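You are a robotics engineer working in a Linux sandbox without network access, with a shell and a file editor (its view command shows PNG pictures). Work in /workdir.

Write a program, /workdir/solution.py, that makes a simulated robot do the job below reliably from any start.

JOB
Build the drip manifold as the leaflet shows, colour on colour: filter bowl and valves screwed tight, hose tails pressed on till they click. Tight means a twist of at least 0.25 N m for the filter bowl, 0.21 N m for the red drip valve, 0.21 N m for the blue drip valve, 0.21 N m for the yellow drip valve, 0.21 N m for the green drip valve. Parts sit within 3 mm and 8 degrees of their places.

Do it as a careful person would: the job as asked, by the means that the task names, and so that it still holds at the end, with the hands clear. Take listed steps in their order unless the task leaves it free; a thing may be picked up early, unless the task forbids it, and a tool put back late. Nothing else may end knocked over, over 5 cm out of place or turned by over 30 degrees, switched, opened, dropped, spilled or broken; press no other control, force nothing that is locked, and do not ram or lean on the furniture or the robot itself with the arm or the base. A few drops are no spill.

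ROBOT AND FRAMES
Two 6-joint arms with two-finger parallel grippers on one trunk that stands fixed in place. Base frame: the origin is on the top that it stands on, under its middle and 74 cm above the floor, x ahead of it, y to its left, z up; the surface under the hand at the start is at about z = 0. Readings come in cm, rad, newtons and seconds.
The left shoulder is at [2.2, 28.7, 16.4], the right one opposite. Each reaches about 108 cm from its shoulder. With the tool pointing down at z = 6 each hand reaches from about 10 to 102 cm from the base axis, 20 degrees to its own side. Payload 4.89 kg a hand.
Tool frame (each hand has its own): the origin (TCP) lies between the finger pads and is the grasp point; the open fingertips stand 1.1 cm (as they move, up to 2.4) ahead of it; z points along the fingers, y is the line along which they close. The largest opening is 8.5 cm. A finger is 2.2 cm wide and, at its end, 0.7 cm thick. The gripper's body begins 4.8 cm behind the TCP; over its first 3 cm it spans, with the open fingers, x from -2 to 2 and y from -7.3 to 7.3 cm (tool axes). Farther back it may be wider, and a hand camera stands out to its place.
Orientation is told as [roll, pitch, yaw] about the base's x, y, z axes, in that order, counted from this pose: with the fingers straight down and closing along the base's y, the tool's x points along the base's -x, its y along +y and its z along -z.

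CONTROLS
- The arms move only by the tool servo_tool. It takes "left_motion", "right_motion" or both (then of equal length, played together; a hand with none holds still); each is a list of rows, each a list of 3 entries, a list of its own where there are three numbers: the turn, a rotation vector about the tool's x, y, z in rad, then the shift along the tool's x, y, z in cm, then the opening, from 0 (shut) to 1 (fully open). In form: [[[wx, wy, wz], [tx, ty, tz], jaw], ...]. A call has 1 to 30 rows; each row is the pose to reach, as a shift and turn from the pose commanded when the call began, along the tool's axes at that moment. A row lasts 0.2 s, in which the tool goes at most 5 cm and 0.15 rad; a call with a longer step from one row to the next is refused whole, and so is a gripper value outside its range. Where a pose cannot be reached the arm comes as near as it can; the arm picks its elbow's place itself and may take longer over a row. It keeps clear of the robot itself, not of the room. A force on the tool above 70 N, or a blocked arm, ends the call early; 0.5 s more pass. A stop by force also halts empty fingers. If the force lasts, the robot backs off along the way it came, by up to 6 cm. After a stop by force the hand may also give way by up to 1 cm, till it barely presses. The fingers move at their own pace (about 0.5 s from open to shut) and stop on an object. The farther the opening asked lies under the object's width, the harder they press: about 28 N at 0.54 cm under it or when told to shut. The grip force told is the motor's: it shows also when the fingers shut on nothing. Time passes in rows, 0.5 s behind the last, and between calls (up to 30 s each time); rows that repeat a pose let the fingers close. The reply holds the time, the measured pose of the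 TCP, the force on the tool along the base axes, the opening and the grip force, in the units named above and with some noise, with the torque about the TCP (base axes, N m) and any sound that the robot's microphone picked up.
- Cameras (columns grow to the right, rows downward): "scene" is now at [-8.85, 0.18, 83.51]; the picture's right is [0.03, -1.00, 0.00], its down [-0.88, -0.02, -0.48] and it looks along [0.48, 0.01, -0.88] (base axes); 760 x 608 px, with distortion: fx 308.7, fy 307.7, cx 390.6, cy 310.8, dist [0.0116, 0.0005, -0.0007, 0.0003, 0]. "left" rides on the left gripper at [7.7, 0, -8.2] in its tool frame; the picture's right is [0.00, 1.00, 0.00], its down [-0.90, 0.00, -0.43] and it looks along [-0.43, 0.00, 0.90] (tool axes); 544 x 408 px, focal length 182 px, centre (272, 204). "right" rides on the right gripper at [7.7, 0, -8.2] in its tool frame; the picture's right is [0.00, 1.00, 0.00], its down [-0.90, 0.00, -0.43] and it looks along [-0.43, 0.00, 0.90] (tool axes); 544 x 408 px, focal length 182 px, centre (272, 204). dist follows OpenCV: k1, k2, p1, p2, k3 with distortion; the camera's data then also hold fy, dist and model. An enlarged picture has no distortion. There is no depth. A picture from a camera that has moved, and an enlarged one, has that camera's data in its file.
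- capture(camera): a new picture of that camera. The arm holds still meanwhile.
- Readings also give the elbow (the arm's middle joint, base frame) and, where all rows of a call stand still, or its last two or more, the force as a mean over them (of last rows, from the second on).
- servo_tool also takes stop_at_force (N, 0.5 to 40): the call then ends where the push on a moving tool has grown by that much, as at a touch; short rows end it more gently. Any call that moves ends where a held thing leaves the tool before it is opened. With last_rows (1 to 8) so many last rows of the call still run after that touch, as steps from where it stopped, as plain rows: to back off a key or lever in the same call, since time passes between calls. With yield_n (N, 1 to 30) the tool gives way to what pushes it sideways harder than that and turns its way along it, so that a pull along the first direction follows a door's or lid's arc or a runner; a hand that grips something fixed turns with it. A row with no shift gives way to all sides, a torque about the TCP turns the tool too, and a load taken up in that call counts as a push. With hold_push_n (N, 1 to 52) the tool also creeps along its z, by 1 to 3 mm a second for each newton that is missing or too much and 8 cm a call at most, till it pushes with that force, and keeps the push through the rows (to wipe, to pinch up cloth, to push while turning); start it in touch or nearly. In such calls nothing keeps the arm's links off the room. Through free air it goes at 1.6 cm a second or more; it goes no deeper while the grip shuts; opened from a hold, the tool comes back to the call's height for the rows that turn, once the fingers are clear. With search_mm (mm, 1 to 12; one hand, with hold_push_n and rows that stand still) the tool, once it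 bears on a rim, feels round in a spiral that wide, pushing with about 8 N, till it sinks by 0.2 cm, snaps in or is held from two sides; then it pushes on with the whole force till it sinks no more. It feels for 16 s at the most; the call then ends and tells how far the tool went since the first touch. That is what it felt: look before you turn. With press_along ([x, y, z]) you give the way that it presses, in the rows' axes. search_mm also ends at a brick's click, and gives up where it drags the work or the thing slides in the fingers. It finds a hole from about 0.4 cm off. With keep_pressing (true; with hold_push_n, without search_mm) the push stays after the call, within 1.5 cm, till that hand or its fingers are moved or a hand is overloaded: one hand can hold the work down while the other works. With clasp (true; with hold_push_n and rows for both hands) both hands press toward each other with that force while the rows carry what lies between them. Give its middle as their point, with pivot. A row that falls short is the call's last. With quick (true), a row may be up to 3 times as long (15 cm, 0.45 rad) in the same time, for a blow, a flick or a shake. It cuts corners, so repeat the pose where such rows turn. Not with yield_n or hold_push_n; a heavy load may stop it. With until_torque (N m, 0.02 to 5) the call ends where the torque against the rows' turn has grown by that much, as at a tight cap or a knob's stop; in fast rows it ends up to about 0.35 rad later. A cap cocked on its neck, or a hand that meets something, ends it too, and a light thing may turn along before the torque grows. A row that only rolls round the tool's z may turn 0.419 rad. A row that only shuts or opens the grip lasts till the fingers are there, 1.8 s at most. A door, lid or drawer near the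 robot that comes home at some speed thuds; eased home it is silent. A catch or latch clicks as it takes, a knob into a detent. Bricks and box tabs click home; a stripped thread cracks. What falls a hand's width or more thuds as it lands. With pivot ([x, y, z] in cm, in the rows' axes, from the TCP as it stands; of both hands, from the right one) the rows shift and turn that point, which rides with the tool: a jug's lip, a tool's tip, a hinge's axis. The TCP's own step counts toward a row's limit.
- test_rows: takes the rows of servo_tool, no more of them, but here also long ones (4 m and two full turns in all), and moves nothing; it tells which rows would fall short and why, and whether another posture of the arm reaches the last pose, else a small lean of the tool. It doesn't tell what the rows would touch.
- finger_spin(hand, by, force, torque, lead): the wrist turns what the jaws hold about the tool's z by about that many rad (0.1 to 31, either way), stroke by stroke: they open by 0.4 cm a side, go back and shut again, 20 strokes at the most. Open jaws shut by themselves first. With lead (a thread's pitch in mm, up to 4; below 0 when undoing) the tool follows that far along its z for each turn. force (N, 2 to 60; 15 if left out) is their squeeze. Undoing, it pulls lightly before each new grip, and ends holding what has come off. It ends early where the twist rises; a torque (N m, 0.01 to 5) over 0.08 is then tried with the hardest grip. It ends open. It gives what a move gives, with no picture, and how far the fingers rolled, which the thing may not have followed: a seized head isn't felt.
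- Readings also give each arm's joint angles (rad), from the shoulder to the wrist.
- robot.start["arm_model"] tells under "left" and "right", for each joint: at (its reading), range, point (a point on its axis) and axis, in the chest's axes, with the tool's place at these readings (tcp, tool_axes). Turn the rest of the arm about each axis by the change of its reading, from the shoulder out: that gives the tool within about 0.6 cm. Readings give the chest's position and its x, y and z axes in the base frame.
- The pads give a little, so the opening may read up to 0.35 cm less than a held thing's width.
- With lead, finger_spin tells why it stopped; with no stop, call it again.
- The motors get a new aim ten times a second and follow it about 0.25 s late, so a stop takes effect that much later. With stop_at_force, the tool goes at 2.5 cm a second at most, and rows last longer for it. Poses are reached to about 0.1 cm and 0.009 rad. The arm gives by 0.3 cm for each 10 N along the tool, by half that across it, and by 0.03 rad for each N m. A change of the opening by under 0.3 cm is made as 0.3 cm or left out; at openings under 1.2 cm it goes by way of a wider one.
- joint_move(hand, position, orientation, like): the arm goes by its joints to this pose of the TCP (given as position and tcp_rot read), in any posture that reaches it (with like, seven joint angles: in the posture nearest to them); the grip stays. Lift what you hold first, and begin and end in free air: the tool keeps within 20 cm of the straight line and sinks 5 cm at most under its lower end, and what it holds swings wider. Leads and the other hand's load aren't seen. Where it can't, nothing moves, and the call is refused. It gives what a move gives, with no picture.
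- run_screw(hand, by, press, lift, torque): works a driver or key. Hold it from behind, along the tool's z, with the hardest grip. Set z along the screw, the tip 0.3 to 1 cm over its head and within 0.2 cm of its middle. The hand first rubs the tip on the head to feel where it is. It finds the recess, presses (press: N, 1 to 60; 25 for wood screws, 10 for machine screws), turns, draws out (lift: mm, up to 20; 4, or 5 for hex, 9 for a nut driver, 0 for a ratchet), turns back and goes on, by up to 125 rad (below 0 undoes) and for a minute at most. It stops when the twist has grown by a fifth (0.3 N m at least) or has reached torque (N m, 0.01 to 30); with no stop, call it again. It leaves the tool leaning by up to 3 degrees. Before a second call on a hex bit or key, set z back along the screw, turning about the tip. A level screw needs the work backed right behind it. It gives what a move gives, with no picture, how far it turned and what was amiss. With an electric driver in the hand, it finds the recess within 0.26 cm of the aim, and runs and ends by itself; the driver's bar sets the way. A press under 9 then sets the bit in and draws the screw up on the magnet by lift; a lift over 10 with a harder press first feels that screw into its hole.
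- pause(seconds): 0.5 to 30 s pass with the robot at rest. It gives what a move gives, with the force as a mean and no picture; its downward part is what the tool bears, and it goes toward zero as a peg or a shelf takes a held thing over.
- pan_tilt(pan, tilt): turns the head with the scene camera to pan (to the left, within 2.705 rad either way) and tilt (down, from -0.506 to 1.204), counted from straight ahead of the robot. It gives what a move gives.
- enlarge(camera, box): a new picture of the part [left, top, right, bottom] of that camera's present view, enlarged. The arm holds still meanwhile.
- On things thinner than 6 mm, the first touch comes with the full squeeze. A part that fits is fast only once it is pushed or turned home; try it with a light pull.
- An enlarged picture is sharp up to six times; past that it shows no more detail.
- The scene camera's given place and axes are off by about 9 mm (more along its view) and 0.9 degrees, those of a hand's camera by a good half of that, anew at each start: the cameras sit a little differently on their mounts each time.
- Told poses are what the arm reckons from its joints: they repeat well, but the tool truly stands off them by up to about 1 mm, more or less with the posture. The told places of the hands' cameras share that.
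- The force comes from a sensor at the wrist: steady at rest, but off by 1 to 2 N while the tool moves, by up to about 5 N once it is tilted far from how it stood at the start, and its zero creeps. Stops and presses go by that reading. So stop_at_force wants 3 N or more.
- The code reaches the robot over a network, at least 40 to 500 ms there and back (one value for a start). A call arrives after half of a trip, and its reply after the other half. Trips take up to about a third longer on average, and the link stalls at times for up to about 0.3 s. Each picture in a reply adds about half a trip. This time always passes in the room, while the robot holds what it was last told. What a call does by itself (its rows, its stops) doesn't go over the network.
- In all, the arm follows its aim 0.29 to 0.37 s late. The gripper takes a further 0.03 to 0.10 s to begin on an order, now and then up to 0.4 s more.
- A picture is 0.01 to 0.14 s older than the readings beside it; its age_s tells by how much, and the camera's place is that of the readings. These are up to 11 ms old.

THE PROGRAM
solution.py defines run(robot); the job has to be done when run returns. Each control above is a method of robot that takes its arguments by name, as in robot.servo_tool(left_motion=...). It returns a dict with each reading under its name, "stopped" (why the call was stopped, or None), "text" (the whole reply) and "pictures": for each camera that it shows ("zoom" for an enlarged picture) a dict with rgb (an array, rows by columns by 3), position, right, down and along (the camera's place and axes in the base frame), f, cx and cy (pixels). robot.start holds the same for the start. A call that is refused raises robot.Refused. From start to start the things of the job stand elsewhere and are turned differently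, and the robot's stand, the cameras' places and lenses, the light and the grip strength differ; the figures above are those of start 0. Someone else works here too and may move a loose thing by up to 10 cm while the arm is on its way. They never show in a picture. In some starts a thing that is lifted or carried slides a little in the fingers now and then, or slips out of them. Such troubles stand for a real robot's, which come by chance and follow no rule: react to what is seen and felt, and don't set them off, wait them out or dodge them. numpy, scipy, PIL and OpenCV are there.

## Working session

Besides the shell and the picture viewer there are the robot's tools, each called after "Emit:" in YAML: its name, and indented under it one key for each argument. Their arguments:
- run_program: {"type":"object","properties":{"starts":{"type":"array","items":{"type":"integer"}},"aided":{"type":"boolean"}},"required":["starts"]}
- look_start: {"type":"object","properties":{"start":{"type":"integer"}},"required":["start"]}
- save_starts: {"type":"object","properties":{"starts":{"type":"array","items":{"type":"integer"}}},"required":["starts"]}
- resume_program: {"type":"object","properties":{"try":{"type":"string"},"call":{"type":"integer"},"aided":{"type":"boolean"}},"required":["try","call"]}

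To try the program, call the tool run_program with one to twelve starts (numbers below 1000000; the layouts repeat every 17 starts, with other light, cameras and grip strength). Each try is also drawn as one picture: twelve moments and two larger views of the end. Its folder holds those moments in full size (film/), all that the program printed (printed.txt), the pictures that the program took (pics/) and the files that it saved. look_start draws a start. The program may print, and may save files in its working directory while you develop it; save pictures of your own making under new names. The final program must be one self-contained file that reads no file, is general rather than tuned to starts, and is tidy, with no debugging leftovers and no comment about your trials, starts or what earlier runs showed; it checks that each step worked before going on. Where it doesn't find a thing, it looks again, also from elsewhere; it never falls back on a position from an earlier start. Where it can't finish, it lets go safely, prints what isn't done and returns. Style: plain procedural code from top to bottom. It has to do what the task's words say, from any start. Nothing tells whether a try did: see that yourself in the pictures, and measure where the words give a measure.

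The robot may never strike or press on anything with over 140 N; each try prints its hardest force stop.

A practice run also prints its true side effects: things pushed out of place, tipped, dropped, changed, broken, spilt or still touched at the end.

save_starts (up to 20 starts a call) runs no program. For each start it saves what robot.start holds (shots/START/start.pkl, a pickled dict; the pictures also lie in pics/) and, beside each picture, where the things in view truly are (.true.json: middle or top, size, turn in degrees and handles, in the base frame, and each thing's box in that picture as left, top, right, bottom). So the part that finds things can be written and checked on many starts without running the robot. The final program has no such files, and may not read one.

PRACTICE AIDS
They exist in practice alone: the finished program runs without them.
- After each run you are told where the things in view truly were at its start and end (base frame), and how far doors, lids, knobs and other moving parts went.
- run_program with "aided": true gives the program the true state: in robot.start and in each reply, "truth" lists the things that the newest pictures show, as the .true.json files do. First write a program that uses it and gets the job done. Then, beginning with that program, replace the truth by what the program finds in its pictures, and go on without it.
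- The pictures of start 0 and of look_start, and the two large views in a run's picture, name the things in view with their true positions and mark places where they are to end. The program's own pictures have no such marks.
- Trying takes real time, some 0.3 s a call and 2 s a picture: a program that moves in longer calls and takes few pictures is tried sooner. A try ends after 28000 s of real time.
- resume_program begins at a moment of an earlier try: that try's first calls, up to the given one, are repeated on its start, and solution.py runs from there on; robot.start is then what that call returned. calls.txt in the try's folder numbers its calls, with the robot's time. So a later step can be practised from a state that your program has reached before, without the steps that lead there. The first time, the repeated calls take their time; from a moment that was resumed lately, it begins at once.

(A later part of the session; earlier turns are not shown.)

```bash
cd /workdir; cat src/c_find.py src/d_move.py
```

```text
# ---------------------------------------------------------------- finding things

FLAT = [2, 2, 1e-4, 1e-6, 1e-6, 0.1]
TABLE_X, TABLE_Y, CELL = (4, 76), (-72, 72), 0.4
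RING_TILTS, TALL_TILTS = (0, 0.4, 0.8, 1.2), (0, 1.69, 0.3, 1.15, 2.2, np.pi)
# The shares of a face that must show its paint for no likeness and for full likeness.
PAINT_SHARES = {"grey": (0.2, 0.75), "orange": (0.05, 0.6), "white": (0.05, 0.5)}
# What some paints look like in deep shade; such pixels count for a third.
IN_SHADE = {"blue": "black", "grey": "black", "white": "grey"}
SURE, LIKELY, UNLIKE = 0.7, 0.5, 0.3


def from_above(view, image, z):
    """The image laid onto the level plane at height z, and the places of its cells."""
    xs, ys = np.arange(*TABLE_X, CELL), np.arange(*TABLE_Y, CELL)
    places = grid(xs, ys, [z]).reshape(len(xs), len(ys), 3)
    return sample(image, project(view, places)), places


def best_flat_pose(views, marks, yaws):
    """The pose on the table at which the marks (paints, weight, points at one height) add up most."""
    layers = []
    for paints, weight, points in marks:
        layer = sum(from_above(view, 2 * sum(view["paint"][paint] for paint in paints) - 1, points[0][2])[0]
                    for view in views)
        layers.append((cv2.GaussianBlur(np.clip(layer, -1, 1), (0, 0), 1) * weight / len(points), points))
    best = (-np.inf, None, None)
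    for yaw in yaws:
        axes, total = turn(yaw * UP), 0
        for layer, points in layers:
            for cells in np.round(points @ axes.T / CELL).astype(int):
                total = total + np.roll(layer, -cells[:2], (0, 1))
        if total.max() > best[0]:
            cell = np.array(np.unravel_index(total.argmax(), total.shape))
            best = (total.max(), np.r_[cell * CELL + (TABLE_X[0], TABLE_Y[0]), 0], axes)
    return best[0] / len(marks), dict(origin=best[1], axes=best[2])


def patch_points(port):
    return grid([np.mean(PATCH_X)], port[1] + np.array([-1.6, 0, 1.6]), [BOARD_TOP])


def detect_board(views, mounted):
    """The board's pose and the colours of its ports, or None."""
    marks = [(COLOURS, 1, np.vstack([patch_points(port) for port in PORTS])),
             (COLOURS, 1, np.vstack([port + circle(1.35, 6.24, 4) for port in PORTS])),
             (["white"], 0.25, np.array([GAUGE + 7.23 * UP]))]
    guesses = [(*best_flat_pose([view], marks, np.arange(-np.pi, np.pi, np.pi / 45)), view) for view in views]
    _, board, view = max(guesses, key=lambda guess: guess[0])
    colours = [max(COLOURS, key=lambda colour: sample(view["paint"][colour], pixels).sum())
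               for pixels in (project(view, to_world(board, patch_points(port))) for port in PORTS)]
    board = dict(board, colours=colours, mounted=mounted)
    board = fit(board, board_outline, [view], FLAT, (0.6, 0.5, 0.4, 0.3), board["origin"])
    return board if len(set(colours)) == 4 and edge_support(view, *board_outline(board, view["eye"])) > 0.3 else None


def detect_leaflet(views):
    """The leaflet's pose, from the pale margin along its edges, or None."""
    guesses, ys = [(1.2, None)], np.linspace(-20, 20, 11)
    for paints in (["paper"], ["grey"], ["white"]):
        marks = [(paints, 1, grid([0.3], ys, [1])), (paints, -1, grid([-0.8], ys, [0]))]
        for rise in (0.07 * LEAFLET_RISE, 0.2 * LEAFLET_RISE):
            marks += [(paints, sign, rise + grid([0], [-y, y], [0])) for sign, y in ((1, 20.4), (-1, 21.8))]
        leaflet = moved(best_flat_pose(views, marks, np.arange(-0.8, 0.8, 0.025))[1], LEAFLET_FOOT * UP)
        leaflet = fit(leaflet, leaflet_outline, views, FLAT, (0.8, 0.6, 0.4, 0.3), leaflet["origin"])
        sides = [polyline(leaflet, [(0, y, 0), (0, y, 0) + 0.3 * LEAFLET_RISE], 0.5)
                 for y in (-LEAFLET_HALF, LEAFLET_HALF)]
        guesses.append((sum(max(edge_support(view, *side) * in_picture(view, side[0]).mean() for view in views)
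                            for side in sides), leaflet))
    return max(guesses, key=lambda guess: guess[0])[1]


def shift_scores(view, part, shifts):
    """For each shift of the part, how well its paints and its outline suit the view."""
    points, paints, areas = surface(part, view["eye"])
    scores = 0.2 * alignments(view, *outline(part, view["eye"]), shifts).sum(1)
    for paint in set(paints) & set(view["paint"]):
        chosen = paints == paint
        values = sample(view["paint"][paint], project(view, points[chosen] + shifts[:, None]))
        scores += (2 * values - 1) @ areas[chosen] * (1 if paint in ("black", "grey") else 2)
    return scores


def likeness(view, part):
    """How much the view looks like the part at its pose (0 to 1)."""
    points, paints, areas = surface(part, view["eye"])
    result = edge_support(view, *outline(part, view["eye"]))
    for paint in set(paints) & set(view["paint"]):
        chosen = paints == paint
        pixels, shown = project(view, points[chosen]), areas[chosen] * in_picture(view, points[chosen])
        suits = np.maximum(sample(view["paint"][paint], pixels),
                           sample(view["paint"][IN_SHADE.get(paint, paint)], pixels) / 3)
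        result *= float(ramp((suits @ shown + 0.15) / (shown.sum() + 0.2), *PAINT_SHARES.get(paint, (0.05, 0.4))))
    return result


def rated(part, views):
    """The part with its likeness in the two views that show it best."""
    values = sorted(likeness(view, part) if in_picture(view, middle(part)) else 0 for view in views)
    return dict(part, likeness=float(np.mean(values[-2:])))


def seeds(view, kind, colour, scenery):
    """Places at which the view shows a spot of the colour, with their strengths."""
    layer, places = from_above(view, blanked(view, view["paint"][colour] * view["free"], scenery), 2)
    blur = 0.8 * SHAPES[kind]["radius"] / CELL
    spots = cv2.GaussianBlur(layer, (0, 0), blur) - cv2.GaussianBlur(layer, (0, 0), 2.5 * blur)
    peaks = (spots == cv2.dilate(spots, np.ones((7, 7), np.uint8))) & (spots > 0.02)
    return [(strength, place, view) for strength, place in zip(spots[peaks], places[peaks])]


def explain(place, view, views, kind, colour, tilt):
    """The best pose, at about that tilt, of a part that shows its colour at a place in the view."""
    shape, sight = SHAPES[kind], (view["eye"] - place) / (view["eye"] - place)[2]
    steps = np.linspace(-1, 1, 13) * max(1.3, 0.8 * shape["radius"])
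    shifts, guesses = grid(steps, steps, [0]), []
    for hinge in circle(tilt, 0, max(1, round(24 * np.sin(tilt)))):
        part = solid(kind, colour, place, turn(hinge))
        part["origin"][2] += 0.6 - skin(part)[:, 2].min()
        points, paints, areas = surface(part, view["eye"])
        if colour in paints and not (kind == "screen" and part["axes"][:, 2] @ (UP + unit(place)) < 0):
            spot = np.average(points[paints == colour], 0, areas[paints == colour])
            part = moved(part, place + sight * (spot[2] - place[2]) - spot)
            scores = shift_scores(view, part, shifts)
            guesses.append((scores.max(), moved(part, shifts[scores.argmax()])))
    best = dict(likeness=0)
    for score, part in sorted(guesses, key=lambda guess: -guess[0])[:2]:
        showing = [other for other in views if in_picture(other, middle(part))]
        if score < 0 or len(showing) < 2:
            continue
        sight = view["eye"] - middle(part)
        shifts = np.outer(np.arange(-0.8, 7.5, 0.2), sight / sight[2])
        part = moved(part, shifts[sum(np.maximum(shift_scores(other, part, shifts), 0) for other in showing).argmax()])
        part = fit(part, outline, showing, [1, 1, 1, 0.2, 0.2, 0.2], (0.5, 0.4, 0.3, 0.25, 0.2, 0.2), middle(part))
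        best = max(best, rated(part, views), key=lambda one: one["likeness"])
    return best


def refined(part, views, thorough=False):
    """A loose part fitted anew; if thorough, other tilts and places close by are tried too."""
    guesses, centre = [part], middle(part)
    if thorough:
        shifts = grid(*[span(-1.2, 1.2, 0.3)] * 3)
        for tilt in np.vstack([(0, 0, 0), (np.pi, 0, 0), circle(0.25, 0, 5)]) @ part["axes"].T:
            guess = moved(part, 0, tilt, centre)
            guesses.append(moved(guess, shifts[sum(shift_scores(view, guess, shifts) for view in views).argmax()]))
    reaches = (0.5, 0.4, 0.3, 0.2, 0.15, 0.15)
    part = max((rated(fit(guess, outline, views, [1, 1, 1, 0.2, 0.2, 0.2], reaches, centre), views)
                for guess in guesses), key=lambda one: one["likeness"])
    if part["kind"] in REVERSIBLE and part["axes"][2, 2] < -0.2:
        part = moved(part, 0, np.pi * part["axes"][:, 0], middle(part))
    if angle_between(part["axes"][:, 2], UP) > 0.3:
        return part
    upright = moved(part, 0, swing(part["axes"][:, 2], UP), middle(part))
    upright = rated(fit(upright, outline, views, [1, 1, 1, 1e-6, 1e-6, 1e-6], reaches[2:], middle(part)), views)
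    return upright if upright["likeness"] > part["likeness"] - 0.08 else part


def lever_direction(valve, views):
    """The way that the valve's lever points, from where its colour shows beside the black body."""
    def evidence(direction):
        knob = to_world(valve, np.vstack([direction * radius + np.cross(UP, direction) * aside + LEVER_Z * UP
                                          for radius in (1.45, 1.7) for aside in (-0.35, 0, 0.35)]))
        total = 0
        for view in views:
            onward = to_local(valve, knob[:, None] + unit(knob - view["eye"])[:, None] * span(0, 5, 0.1)[:, None])
            before_nut = ((np.hypot(onward[..., 0], onward[..., 1]) < 1.7) & (np.abs(onward[..., 2] - 0.9) < 1)).any(1)
            shown = in_picture(view, knob) & ~hidden(knob, view["eye"], [valve])
            coloured = sample(view["paint"][valve["colour"]], project(view, knob))
            total += (coloured - np.where(before_nut, 1, 0.4)) @ shown
        return total
    return valve["axes"] @ max(circle(1, 0, 36), key=evidence)


def overlap(a, b):
    radius = max(SHAPES[one["kind"]]["radius"] for one in (a, b))
    return np.linalg.norm(skin(a).mean(0) - skin(b).mean(0)) < radius + 0.6


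def detect_parts(views, wanted, scenery, known):
    """The poses of the wanted (kind, colour) parts that two of the views show, known solids aside."""
    found = []
    spots = {name: sorted((seed for view in views for seed in seeds(view, *name, scenery)),
                          key=lambda seed: -seed[0])[:(2 + wanted.count(name)) * len(views)] for name in wanted}
    for stage in range(len(TALL_TILTS)):
        for (kind, colour), candidates in spots.items():
            tilts = RING_TILTS if colour == "orange" else TALL_TILTS
            for _, place, view in candidates if stage < len(tilts) else ():
                sure = [part for part in found if part["likeness"] > SURE and part["colour"] == colour]
                if sum(part["kind"] == kind for part in sure) >= wanted.count((kind, colour)):
                    break
                sight = unit(view["eye"] - place)
                if any(np.linalg.norm(np.cross(middle(part) - place, sight)) < 2.6 for part in sure):
                    continue
                part = explain(place, view, views, kind, colour, tilts[stage])
                rivals = known + [other for other in found if other["likeness"] > part["likeness"]]
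                if part["likeness"] > LIKELY and can_rest(part) and not any(overlap(part, other) for other in rivals):
                    found = [other for other in found if not overlap(part, other)] + [part]
    found.sort(key=lambda part: -part["likeness"])
    return [part for name in spots
            for part in [one for one in found if (one["kind"], one["colour"]) == name][:wanted.count(name)]]


def scenery_of(board, leaflet):
    """Point sets whose colours are no loose parts."""
    sets = [to_world(board, grid(PATCH_X, port[1] + np.array([-2.6, 2.6]), [BOARD_TOP - 0.3, BOARD_TOP + 0.3]))
            for port in PORTS]
    sets += [to_world(one, SHAPES[one["kind"]]["points"] * (1.1, 1.1, 1)) for one in fittings(board)]
    if leaflet:
        ys = span(-LEAFLET_HALF, LEAFLET_HALF, 4)
        face = np.vstack([grid([0], ys, [0]) + share * LEAFLET_RISE for share in span(0, 1, 0.1)])
        sets.append(to_world(leaflet, face))
    return sets


# ---------------------------------------------------------------- the arms

SIDES = {"left": 1, "right": -1}
FULL_GAP = 8.5
WRIST_BACK, WRIST_ASIDE, MAX_TWIST = 24.2, 12.7, 2.9
KEEP_OUT, ARM_REACH = 27, 79
# Parts of the hand camera's picture: all that lies beside the fingers, and somewhat more.
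NARROW, WIDE = (118, 0, 426, 231), (90, 0, 454, 273)

state = SimpleNamespace()


class Setback(Exception):
    """A step did not work out; the caller looks again and retries."""


def no_room(purpose):
    """The setback of a hand that cannot get where it should."""
    state.cramped.append(state.hand)
    return Setback(f"there is no room {purpose}")


def begin(robot):
    """Sets up what the program knows of the robot and, as yet, of the table."""
    state.robot, state.readings, state.sounds = robot, dict(robot.start), ""
    state.board, state.leaflet, state.bare, state.loose = None, None, None, []
    state.hand, state.held, state.placed = None, None, False
    # What setbacks have taught: grips that failed, places the fingers hit, hands without room, false sightings.
    state.tried, state.bumps, state.cramped, state.mirages = [], [], [], []
    state.bases, state.gaps, state.cameras, state.fixes, state.gains = {}, {}, {}, {}, {}
    for hand in SIDES:
        state.hand = hand
        picture, pose = robot.start["pictures"][hand], tool_pose()
        axes = np.array([picture["right"], picture["down"], picture["along"]]).T
        state.cameras[hand] = dict(eye=to_local(pose, picture["position"]), axes=pose["axes"].T @ axes,
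                                   f=picture["f"], centre=np.array([picture["cx"], picture["cy"]], float))
        state.bases[hand] = np.add(robot.start["arm_model"][hand]["point"][0], robot.start["chest position"])[:2]
        state.gaps[hand], state.fixes[hand], state.gains[hand] = FULL_GAP, np.zeros(6), np.ones(3)


def command(control, **arguments):
    reply = getattr(state.robot, control)(**arguments)
    state.readings.update(reply)
    state.sounds += str(reply.get("heard") or "")
    return reply


def reading(name):
    """The last reading of the hand at work."""
    return state.readings[f"{state.hand}_{name}"]


def tool_pose():
    axes = Rotation.from_euler("xyz", reading("tcp_rot")).as_matrix() @ DOWN
    return dict(origin=np.array(reading("position"), float), axes=axes)


def upright_pose(position, yaw):
    return dict(origin=np.array(position, float), axes=turn(yaw * UP) @ DOWN)


def backed(pose, distance):
    return dict(pose, origin=pose["origin"] - distance * pose["axes"][:, 2])


def raised(pose, z):
    return moved(pose, max(0, z - pose["origin"][2]) * UP)


def tip_ahead(gap):
    """How far the fingertips stand ahead of the TCP; they swing forward as they close."""
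    return -3.28 + np.sqrt(5.7 ** 2 - (0.49 * gap - 0.5) ** 2)


def finger_boxes(gap):
    """Tips, fingers, knuckles and links as x, y and z ranges in the tool frame."""
    tip, half = tip_ahead(gap), gap / 2
    return [((-depth, depth), sorted((side * inner, side * outer)), zs) for side in (-1, 1)
            for depth, inner, outer, zs in ((1.1, half, half + 0.75, (tip - 0.7, tip)),
                                            (1.1, half, half + 1.4, (tip - 3.7, tip - 0.7)),
                                            (2, half, half + 3.3, (-4.5, tip - 3.7)),
                                            (2, 0, 5.3 + 0.5 * half, (-6, -4.3)),
                                            (2, 0, 6.4 + 0.24 * half, (-7, -6)))]


def off_base(position, least, most=np.inf):
    """The position, moved so that its distance from the arm's own base lies in that range."""
    outward = np.r_[position[:2] - state.bases[state.hand], 0]
    return position - outward + unit(outward) * np.clip(np.linalg.norm(outward), least, most)


def heading(pose):
    """The yaw of the tool at which the last wrist joint is in the middle of its range."""
    x, y = backed(pose, WRIST_BACK)["origin"][:2] - state.bases[state.hand]
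    return np.arctan2(y, x) + SIDES[state.hand] * np.arcsin(WRIST_ASIDE / max(np.hypot(x, y), 20))


def attitude(pose):
    """The tool's lean as a rotation vector, and how far the wrist is twisted from its middle."""
    lean = swing(-UP, pose["axes"][:, 2])
    level = turn(-lean) @ pose["axes"] @ DOWN
    return lean, (np.arctan2(level[1, 0], level[0, 0]) - heading(pose) + np.pi) % (2 * np.pi) - np.pi


def line(start, goal, step=4.0):
    """Poses from start to goal that keep the wrist in its range and off the arm's own base."""
    ends, radii = [], [KEEP_OUT]
    for pose in (start, goal):
        lean, twist = attitude(pose)
        ends.append(np.r_[pose["origin"], lean, heading(pose) + twist])
        radii.append(np.linalg.norm(pose["origin"][:2] - state.bases[state.hand]))
    change = ends[1] - ends[0]
    count = int(max(np.linalg.norm(change[:3]) / step, (np.linalg.norm(change[3:6]) + abs(change[6])) / 0.14)) + 1
    return [dict(origin=off_base(values[:3], min(radii)), axes=turn(values[3:6]) @ turn(values[6] * UP) @ DOWN)
            for values in np.linspace(*ends, count + 1)[1:]]


def row(rotation, shift, gap):
    return [[float(v) for v in rotation], [float(v) for v in shift], float(np.clip(gap / FULL_GAP, 0, 1))]


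def still_rows(count, gap):
    return [row((0, 0, 0), (0, 0, 0), gap)] * count


def rows_through(start, poses, gap):
    rows, last = [], np.zeros(3)
    for pose in poses:
        rotation = Rotation.from_matrix(start["axes"].T @ pose["axes"]).as_rotvec()
        ways = rotation, rotation - 2 * np.pi * unit(rotation)
        last = ways[np.linalg.norm(ways - last, axis=1).argmin()]
        rows.append(row(last.round(6), to_local(start, pose["origin"]).round(6), gap))
    return rows


def fingers_empty():
    return reading("finger_gap") < 0.15


def servo(rows, **options):
    """Plays rows; raises a Setback if the held part is gone afterwards."""
    reply = command("servo_tool", **{f"{state.hand}_motion": rows}, **options)
    state.gaps[state.hand] = rows[-1][2] * FULL_GAP
    if state.held and fingers_empty():
        raise Setback("it slipped out of the fingers")
    return reply


def follow(poses, gap=None, guard=None):
    """Moves through the poses. With a guard force, returns whether a touch stopped the move."""
    start, options = tool_pose(), {"stop_at_force": guard} if guard else {}
    for first in range(0, len(poses), 22):
        chunk = poses[first:first + 22]
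        reply = servo(rows_through(start, chunk, state.gaps[state.hand] if gap is None else gap), **options)
        if reply["stopped"] and guard:
            return True
        if reply["stopped"]:
            raise Setback(reply["stopped"])
        if np.linalg.norm(tool_pose()["origin"] - chunk[-1]["origin"]) > 2.5:
            raise no_room("for the arm")
        start = chunk[-1]
    return False


def move(goal, gap=None, guard=None, step=4.0):
    return follow(line(tool_pose(), goal, step), gap, guard)


def settle(goal):
    """Takes out what is left of the error after a move."""
    for _ in range(2):
        command("pause", seconds=0.5)
        if np.linalg.norm(backed(tool_pose(), -2)["origin"] - backed(goal, -2)["origin"]) < 0.06:
            return
        move(goal)


def set_gap(gap):
    if gap > 0:
        state.held = None
    servo(still_rows(1, gap))
    return reading("finger_gap")


def reachable(poses):
    """Asks the robot whether the tool can go over the top to the first pose and on through the rest."""
    start = tool_pose()
    way = line(raised(start, 20), raised(poses[0], 20))[::-1][::4][::-1] + poses
    reply = command("test_rows", **{f"{state.hand}_motion": rows_through(start, way, state.gaps[state.hand])})
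    return "every row is in reach" in reply["text"]


def look(box=NARROW):
    """A view from the hand's camera, with what the gripper and its load cover marked."""
    picture = command("enlarge", camera=state.hand, box=[float(edge) for edge in box])["pictures"]["zoom"]
    view = make_view(picture, state.fixes[state.hand], state.gains[state.hand])
    cover = [to_world(tool_pose(), grid(*ranges)) for ranges in finger_boxes(reading("finger_gap"))]
    if state.held:
        cover.append(skin(compose(tool_pose(), state.held)))
    return dict(view, whole=view["free"], free=blanked(view, view["free"], cover))


def look_at(points, margin):
    """An enlarged view of the points, with a margin in cm round them."""
    camera, points = state.cameras[state.hand], to_local(tool_pose(), np.atleast_2d(points))
    pixels, size = project(camera, points), 2 * camera["centre"]
    half = np.ptp(pixels, axis=0) / 2 + margin * camera["f"] / np.linalg.norm(points - camera["eye"], axis=1).min()
    half = size * np.clip((half / size).max(), 0.09, 0.5)
    centre = np.clip((pixels.min(0) + pixels.max(0)) / 2, half, size - half)
    return look(np.r_[centre - half, centre + half])
```

View /workdir/runs/037_start312/film.png

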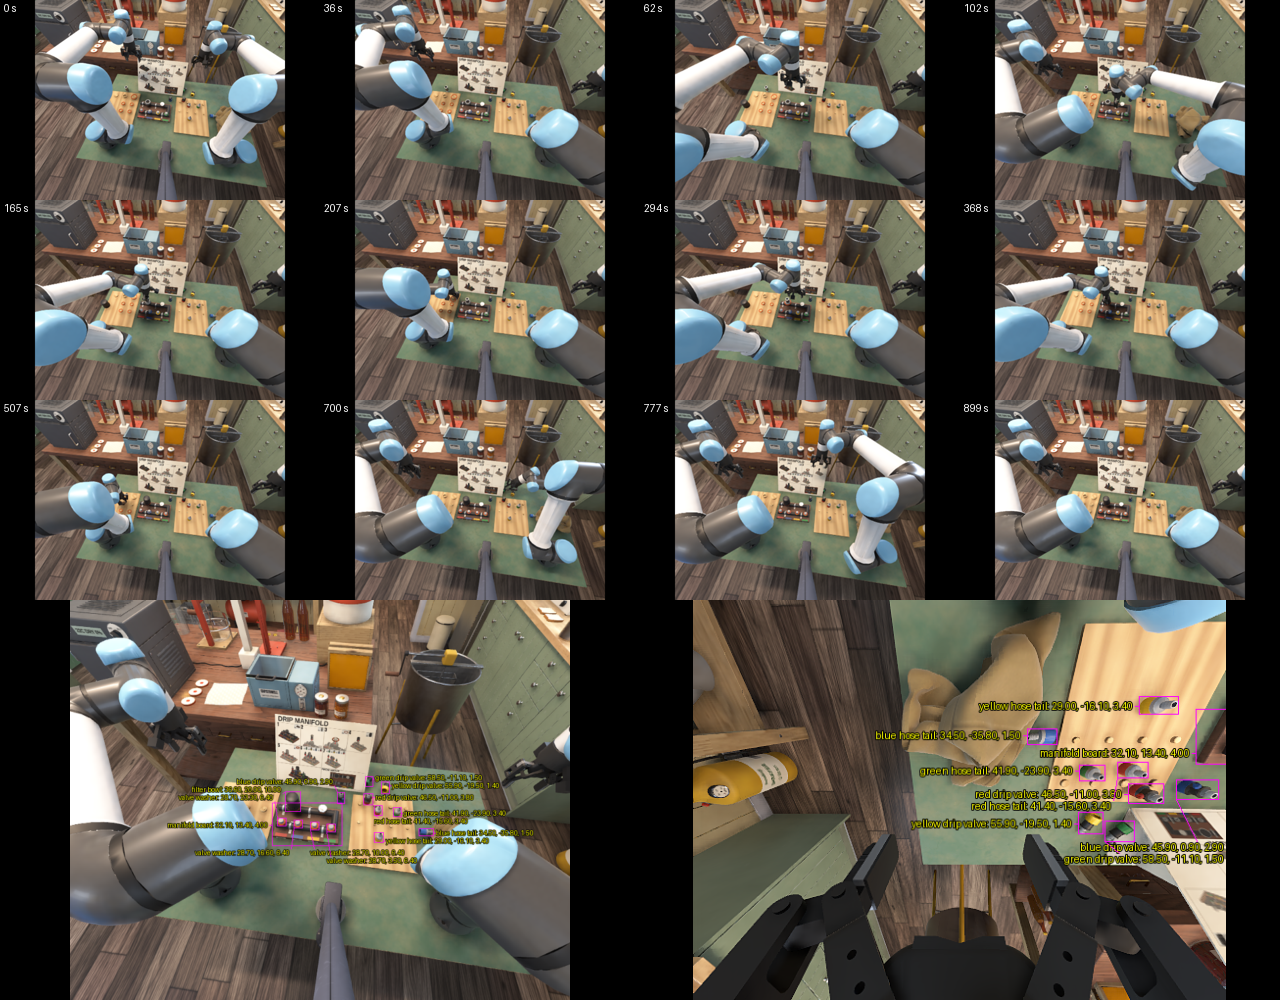

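```bash
cd /workdir; cat src/e_plan.py
```

```text
# ---------------------------------------------------------------- planning

# For each kind of part, its width where it is gripped and the height of that place.
GRIPS = {"screen": (2.76, 3.3), "seal": (0.8, 0.22), "bowl": (5.15, 4.0),
         "washer": (3.3, 0.22), "valve": (3.2, 1.55), "tail": (2.88, 1.55)}
NECKS = {"valve": ((2.7, 3.6), (1.6, 5.05)), "tail": ((2.7, 2.7), (1.14, 4.3))}
SEAL_WALL = 2.39
# Angles between tool and part, with their costs. Up to END_ON the part can go straight to
# its place; a steeper grip first stands it on the table, or lays it down to be gripped anew.
END_ON = 0.45
SLANTS = [(0, 0), (0.97, 2.8), (1.1, 3), (-0.77, 3), (1.2, 4.4), (-0.87, 4.4), (-1.0, 6), (-1.17, 6), (2.5, 7)]
SLANTS += [(sign * slant, cost) for sign in (-1, 1) for slant, cost in
           ((0.17, 0.5), (0.35, 1.3), (0.6, 3), (1.35, 6), (1.57, 6), (1.69, 6), (1.9, 6), (2.15, 7))]
MAP_CELL, MAP_CORNER, MAP_SIZE = 0.2, np.array([-10, -80]), np.array([500, 800])
MAP_PLACES = grid(*(MAP_CORNER[i] + MAP_CELL * np.arange(MAP_SIZE[i]) for i in (0, 1)), [0]).reshape(*MAP_SIZE, 3)
CLUTTER = 6.0
HOVER = 9.0
YAWS = np.arange(24) * np.pi / 12


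def cells(points):
    return tuple(np.clip(np.round((points[..., :2] - MAP_CORNER) / MAP_CELL), 0, MAP_SIZE - 1).astype(int).T)


def near(place, radius):
    return np.linalg.norm(MAP_PLACES[..., :2] - place[:2], axis=2) < radius


def widened(image, margin):
    size = 2 * round(margin / MAP_CELL) + 1
    return cv2.dilate(image, cv2.getStructuringElement(cv2.MORPH_ELLIPSE, (size, size)))


def heights_of(point_sets):
    heights, points = np.zeros(MAP_SIZE, np.float32), np.vstack(point_sets)
    np.maximum.at(heights, cells(points), points[:, 2])
    return cv2.morphologyEx(heights, cv2.MORPH_CLOSE, np.ones((4, 4), np.uint8))


def board_points(board):
    """The top of the board's plate and of its pipes."""
    slabs = [((-BOARD_HALF[0], BOARD_HALF[0]), (-BOARD_HALF[1], BOARD_HALF[1]), BOARD_TOP),
             ((-5, 6.2), (-13.2, -10), PIPE_TOP)]
    slabs += [((x - 1.6, x + 1.6), (-13.2, 13.2), PIPE_TOP) for x in (PORTS[0][0], HEAD[0])]
    return to_world(board, np.vstack([grid(span(*xs, 0.4), span(*ys, 0.4), [z]) for xs, ys, z in slabs]))


def bare_table(views):
    """The cells in which the table shows, or would show but for the things of the job."""
    shown = np.max([sample(view["paint"]["table"] * view["free"], project(view, MAP_PLACES)) for view in views], 0)
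    on_table = [skin(part) for part in state.loose if skin(part)[:, 2].min() < 0.5]
    covered = heights_of([board_points(state.board)] + on_table)
    return (cv2.GaussianBlur(shown, (0, 0), 4) > 0.3) | (widened(covered, 1) > 0)


def leaflet_points(leaflet):
    """The top of the leaflet, which stands like a tent."""
    tent = grid(span(-0.3, LEAFLET_DEPTH, 0.2), span(-LEAFLET_HALF - 0.3, LEAFLET_HALF + 0.3, 0.4), [0])
    tent[:, 2] = 1 + np.interp(tent[:, 0], (0, LEAFLET_RISE[0], LEAFLET_DEPTH), (0, LEAFLET_RISE[2], 0))
    return to_world(leaflet, tent)


def can_rest(part):
    """Whether a part could lie like that: neither sunk into the table, the board or the leaflet nor in the air."""
    points, bodies = skin(part), [board_points(state.board), leaflet_points(state.leaflet)]
    supports = bodies + [skin(one) for one in fittings(state.board)]
    over_bodies, over_supports = (points[:, 2] - heights_of(sets)[cells(points)] for sets in (bodies, supports))
    return points[:, 2].min() > -0.8 and np.percentile(over_bodies, 65) > -0.5 and over_supports.min() < 3


def height_map(without=None):
    """How high things stand on the table; where the table doesn't show, unknown clutter may."""
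    solids = fittings(state.board) + [part for part in state.loose if part is not without]
    things = heights_of([board_points(state.board), leaflet_points(state.leaflet), *state.bumps, *map(skin, solids)])
    ground = np.where(state.bare, 0, CLUTTER)
    if without:
        ground[near(middle(without), 8)] = skin(without)[:, 2].min() - (0.9 if without["kind"] in RINGS else -0.1)
    return np.where(things > 0, np.maximum(things, ground), ground).astype(np.float32)


def box_points(ranges, step):
    points = grid(*(span(*ends, step) for ends in ranges))
    return points[((points == points[0]) | (points == points[-1])).any(1)]


@lru_cache
def gripper_points(gap):
    """Points on the gripper in its tool frame, and how far above other things each has to stay."""
    body = [((-3.9, 3.9), (-3.9, 3.9), (-20, -7)), ((-2, 2), (-7, 7), (-10.5, -7)),
            ((-5.7, -3), (-1.8, 1.8), (-12.5, -8)), ((3, 10.8), (-2.6, 2.6), (-12.2, -7.8))]
    fingers = np.vstack([box_points(ranges, 0.6) for ranges in finger_boxes(gap)])
    body = np.vstack([box_points(ranges, 1.2) for ranges in body])
    return np.vstack([fingers, body]), np.r_[np.where(fingers[:, 2] < -1.2, 0.3, 0), np.full(len(body), 2.0)]


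def underside(pose, gripper):
    """Points of the gripper and the wrist that have to stay above the height map."""
    points, slack = gripper
    yaw = heading(pose)
    aside = np.array([-np.sin(yaw), np.cos(yaw), 0])
    inward = unit(np.cross(aside, pose["axes"][:, 2]))
    offsets = np.array([(0, 0), (10, 0), (10, 6), (10, 13)]) @ [inward, SIDES[state.hand] * aside]
    wrist = backed(pose, WRIST_BACK)["origin"] + offsets[:, None] + circle(6, -7, 8)
    return np.vstack([to_world(pose, points) - np.outer(slack, UP), wrist.reshape(-1, 3)])


def room_maps(heights):
    """The height map with less and less room round things, and the cost of having no more than that."""
    return [(widened(heights, margin), cost) for margin, cost in ((1.2, 0), (0.6, 0.6), (0.2, 2.2), (0, 7))]


def pose_cost(pose, gripper, maps):
    """What speaks against a pose: little room, a lean, a wrist near its base or its limit."""
    lean, twist = attitude(pose)
    if np.linalg.norm(lean) > 1.05 or abs(twist) > MAX_TWIST - 0.1:
        return np.inf
    points = underside(pose, gripper)
    where = cells(points)
    tight = min([cost for heights, cost in maps if (points[:, 2] > heights[where]).all()], default=np.inf)
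    reach = np.linalg.norm(backed(pose, WRIST_BACK)["origin"][:2] - state.bases[state.hand])
    repeats = sum(np.abs(np.diag(axes.T @ pose["axes"])).min() > 0.9 for axes in state.tried)
    return tight + 2 * np.linalg.norm(lean) + 0.1 * abs(twist) + 0.8 * max(0, KEEP_OUT - reach) + 2 * repeats


def cheapest_reachable(options, purpose):
    """The cheapest of the options whose poses the arm can reach."""
    options = [option for option in options if option["cost"] < np.inf]
    wrists = np.array([backed(option["pose"], WRIST_BACK)["origin"] for option in options])
    costs = np.array([option["cost"] for option in options])
    for _ in range(min(len(options), 30)):
        best = costs.argmin()
        if reachable([backed(options[best]["pose"], HOVER), options[best]["pose"], *options[best].get("then", [])]):
            return options[best]
        costs += 0.7 * (np.linalg.norm(wrists - wrists[best], axis=1) < 4)
        costs[best] = np.inf
    raise no_room(purpose)


def grasp_pose(point, axes, width, depth):
    """The tool's pose when the fingertips, shut to that width, reach that deep past the point."""
    return backed(dict(origin=point, axes=axes), tip_ahead(width) - depth)


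def grasps(part):
    """Ways to grip a part: round its side at several slants, or by its two ends."""
    axis, (width, height) = part["axes"][:, 2], GRIPS[part["kind"]]
    level = unit(np.cross(UP, axis) + [0, 1e-4, 0])
    for azimuth in YAWS:
        frame = np.c_[np.cross(level, axis), level, axis] @ turn(azimuth * UP)
        for slant, cost in SLANTS:
            axes = frame @ turn([0, slant, 0]) @ DOWN
            if "lever" in part and abs(slant) < END_ON:
                cost += 6 * ramp(abs(part["lever"] @ axes[:, 1]), 0.25, 0.75) ** 2
            for depth in (0.6, 1.0) if abs(slant) > END_ON else (0.6,):
                pose = grasp_pose(part["origin"] + height * axis, axes, width, depth)
                yield dict(pose=pose, width=width, depth=depth, slant=slant, cost=cost + 0.6 - depth)
            for neck_width, neck_height in NECKS.get(part["kind"], ()) if abs(slant) > END_ON else ():
                for depth in (0.3, 0.1 - 0.55 * abs(np.cos(slant))):
                    pose = grasp_pose(part["origin"] + neck_height * axis, axes, neck_width, depth)
                    yield dict(pose=pose, width=neck_width, depth=depth, slant=None, cost=12 - neck_width - 3 * depth)
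        for sign in (-1, 1) if part["kind"] not in RINGS else ():
            length = SHAPES[part["kind"]]["height"]
            pose = grasp_pose(middle(part), frame @ turn([sign * np.pi / 2, 0, 0]) @ DOWN, length, 0.8)
            yield dict(pose=pose, width=length, depth=0.8, slant=None, cost=8)


def wall_grasps(seal):
    """The soft seal stays round only if it is pinched by its wall, best where that stands highest."""
    (width, height), axis = GRIPS["seal"], seal["axes"][:, 2]
    for axes in (turn(yaw * UP) @ DOWN for yaw in YAWS):
        for outward in np.outer((-1, 1), unit(np.cross(axis, axes[:, 0]))):
            pose = grasp_pose(seal["origin"] + SEAL_WALL * outward + height * axis, axes, width, 0.45)
            yield dict(pose=pose, width=width, slant=0, cost=-20 * outward[2])


def rim_grasps(seal):
    """Ways to put the fingers round the outside of a level seal."""
    width = 2 * SHAPES["seal"]["radius"]
    for yaw in YAWS:
        yield dict(pose=grasp_pose(seal["origin"], turn(yaw * UP) @ DOWN, width, 0.6), width=width, slant=0, cost=0)


def tight_grasps(part):
    """For a tight spot: grips with the fingers opened less, or set a little to one side."""
    for grasp in grasps(part):
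        for aside in (-0.6, 0, 0.6):
            pose = moved(grasp["pose"], aside * grasp["pose"]["axes"][:, 0])
            yield dict(grasp, pose=pose, play=0.6, cost=grasp["cost"] + 3 * abs(aside))


def plan_grasp(part, ways):
    """The best of the ways to grip the part.

    The height map errs on the safe side, so at a pinch the fingers may feel their way a little below it.
    """
    heights = height_map(without=part)
    maps = room_maps(heights) + [(heights - 0.6, 16), (heights - 1.3, 22)]
    options = [option for option in ways(part) if option["pose"]["axes"][2, 2] < -0.49]
    for option in options:
        option["gap"] = option["width"] + option.get("play", 1.2)
        option["cost"] += pose_cost(option["pose"], gripper_points(option["gap"]), maps)
    if ways is grasps and min(option["cost"] for option in options) > 16:
        return plan_grasp(part, tight_grasps)
    return cheapest_reachable(options, "to grip it")


def pose_holding(place, axes):
    """The tool's pose, turned little from those axes, that holds the part upright at the place."""
    axes = turn(swing(axes @ state.held["axes"][:, 2], UP)) @ axes
    return dict(origin=place - axes @ state.held["origin"], axes=axes)


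def plan_on_board(place, poses, costs, gap):
    """The best of the poses, which have those costs of their own, for work at a place on the board."""
    heights = height_map()
    heights[near(place, 3.2) | (heights < PIPE_TOP + 0.1)] = 0
    maps, gripper = room_maps(heights), gripper_points(gap)
    options = [dict(pose=pose, cost=cost + pose_cost(pose, gripper, maps)) for pose, cost in zip(poses, costs)]
    return cheapest_reachable(options, "at its place")["pose"]


def plan_placing(place):
    """The tool's axes for putting the held part on its place, best with the camera along the board."""
    along = state.board["axes"][:, 1] * -np.sign(to_local(state.board, place)[1])
    poses = [pose_holding(place, state.board["axes"] @ turn(yaw * UP) @ DOWN) for yaw in YAWS[::2]]
    costs = [-1.5 * pose["axes"][:, 0] @ along for pose in poses]
    return plan_on_board(place, poses, costs, reading("finger_gap") + 0.9)["axes"]


def resting_poses():
    """Poses of the tool, with costs, that stand or lay the held part on the table at the origin."""
    gap = reading("finger_gap")
    tips = np.vstack([grid(*ranges) for ranges in finger_boxes(gap) + finger_boxes(gap + 1.2)]) + 0.05 * UP
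    for yaw in np.arange(16) * np.pi / 8:
        pose = upright_pose((0, 0, 0), yaw)
        axis = pose["axes"] @ state.held["axes"][:, 2]
        upright, slant = swing(axis, UP), angle_between(axis, UP)
        # A part that is let go slightly askew settles on its foot by itself, a ring from any slant.
        ways = [(upright * (1 - askew / max(slant, 0.3)), 4 * askew, False) for askew in (0, 0.17, 0.28)]
        ways.append((swing(axis, unit(axis * (1, 1, 0) + [1e-6, 0, 0])), 8, True))
        for rotation, cost, lying in [(0.3 * upright, 0, False)] if state.held["kind"] in RINGS else ways:
            leaning = moved(pose, 0, rotation)
            part = compose(leaning, state.held)
            lowest = min(skin(part)[:, 2].min(), to_world(leaning, tips)[:, 2].min())
            drop = skin(part)[:, 2].min() - lowest
            yield moved(leaning, -np.r_[middle(part)[:2], lowest]), cost + 20 * drop, lying


def plan_set_down():
    """A pose that leaves the held part on free table: standing, else lying handy for the next grip."""
    heights = height_map()
    maps, gripper = room_maps(heights), gripper_points(reading("finger_gap") + 1.2)
    room = cv2.distanceTransform(np.uint8(heights <= 0), cv2.DIST_L2, 5) * MAP_CELL
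    sites = [site for site in grid(np.arange(14, 66, 3), np.arange(-60, 61, 3), [0])
             if room[cells(site)] > 4.5 and np.linalg.norm(site[:2] - state.bases[state.hand]) > KEEP_OUT + 2]
    site_costs = [0.03 * np.linalg.norm(site - tool_pose()["origin"]) - 0.3 * min(room[cells(site)], 8)
                  for site in sites]
    options = []
    for pose, cost, lying in resting_poses():
        if underside(pose, gripper)[:len(gripper[0]), 2].min() < 0:
            continue
        again = [grasp["pose"] for grasp in (grasps(compose(pose, state.held)) if lying else ())
                 if grasp["slant"] in (1.1, -0.77)]
        again = [one for one in again if abs(one["axes"][2, 1]) < 0.1 and one["axes"][2, 2] < 0.1]
        for index in np.argsort(site_costs)[:40]:
            option = dict(pose=moved(pose, sites[index]))
            option["cost"] = cost + site_costs[index] + pose_cost(option["pose"], gripper, maps)
            if lying and option["cost"] < np.inf:
                for then in (moved(one, sites[index]) for one in again[::2]):
                    options.append(dict(option, then=[then], cost=option["cost"] + pose_cost(then, gripper, maps)))
            else:
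                options.append(option)
    return cheapest_reachable(options, "to set it down")["pose"]


def clear_height(poses):
    """The least height of the TCP at which the gripper and its load pass well over everything."""
    if state.bare is None:
        return SURVEY_Z
    heights = widened(height_map(), 2.5)
    points, slack = gripper_points(reading("finger_gap") if state.held else FULL_GAP)
    load = skin(state.held) if state.held else gripper_points(3)[0]
    gripper = np.vstack([points, load]), np.r_[slack, np.zeros(len(load))]
    return 2.5 + max((heights[cells(points)] - points[:, 2]).max() + pose["origin"][2]
                     for pose, points in ((pose, underside(pose, gripper)) for pose in poses))


def travel(goal, gap=FULL_GAP):
    """Goes up, over and down to the goal, no higher than needed."""
    start = tool_pose()
    z = clear_height([start] + line(start, goal))
    corners = [start, raised(start, z), raised(goal, z), goal]
    follow([pose for a, b in zip(corners, corners[1:]) for pose in line(a, b)], 0 if state.held else gap)
```

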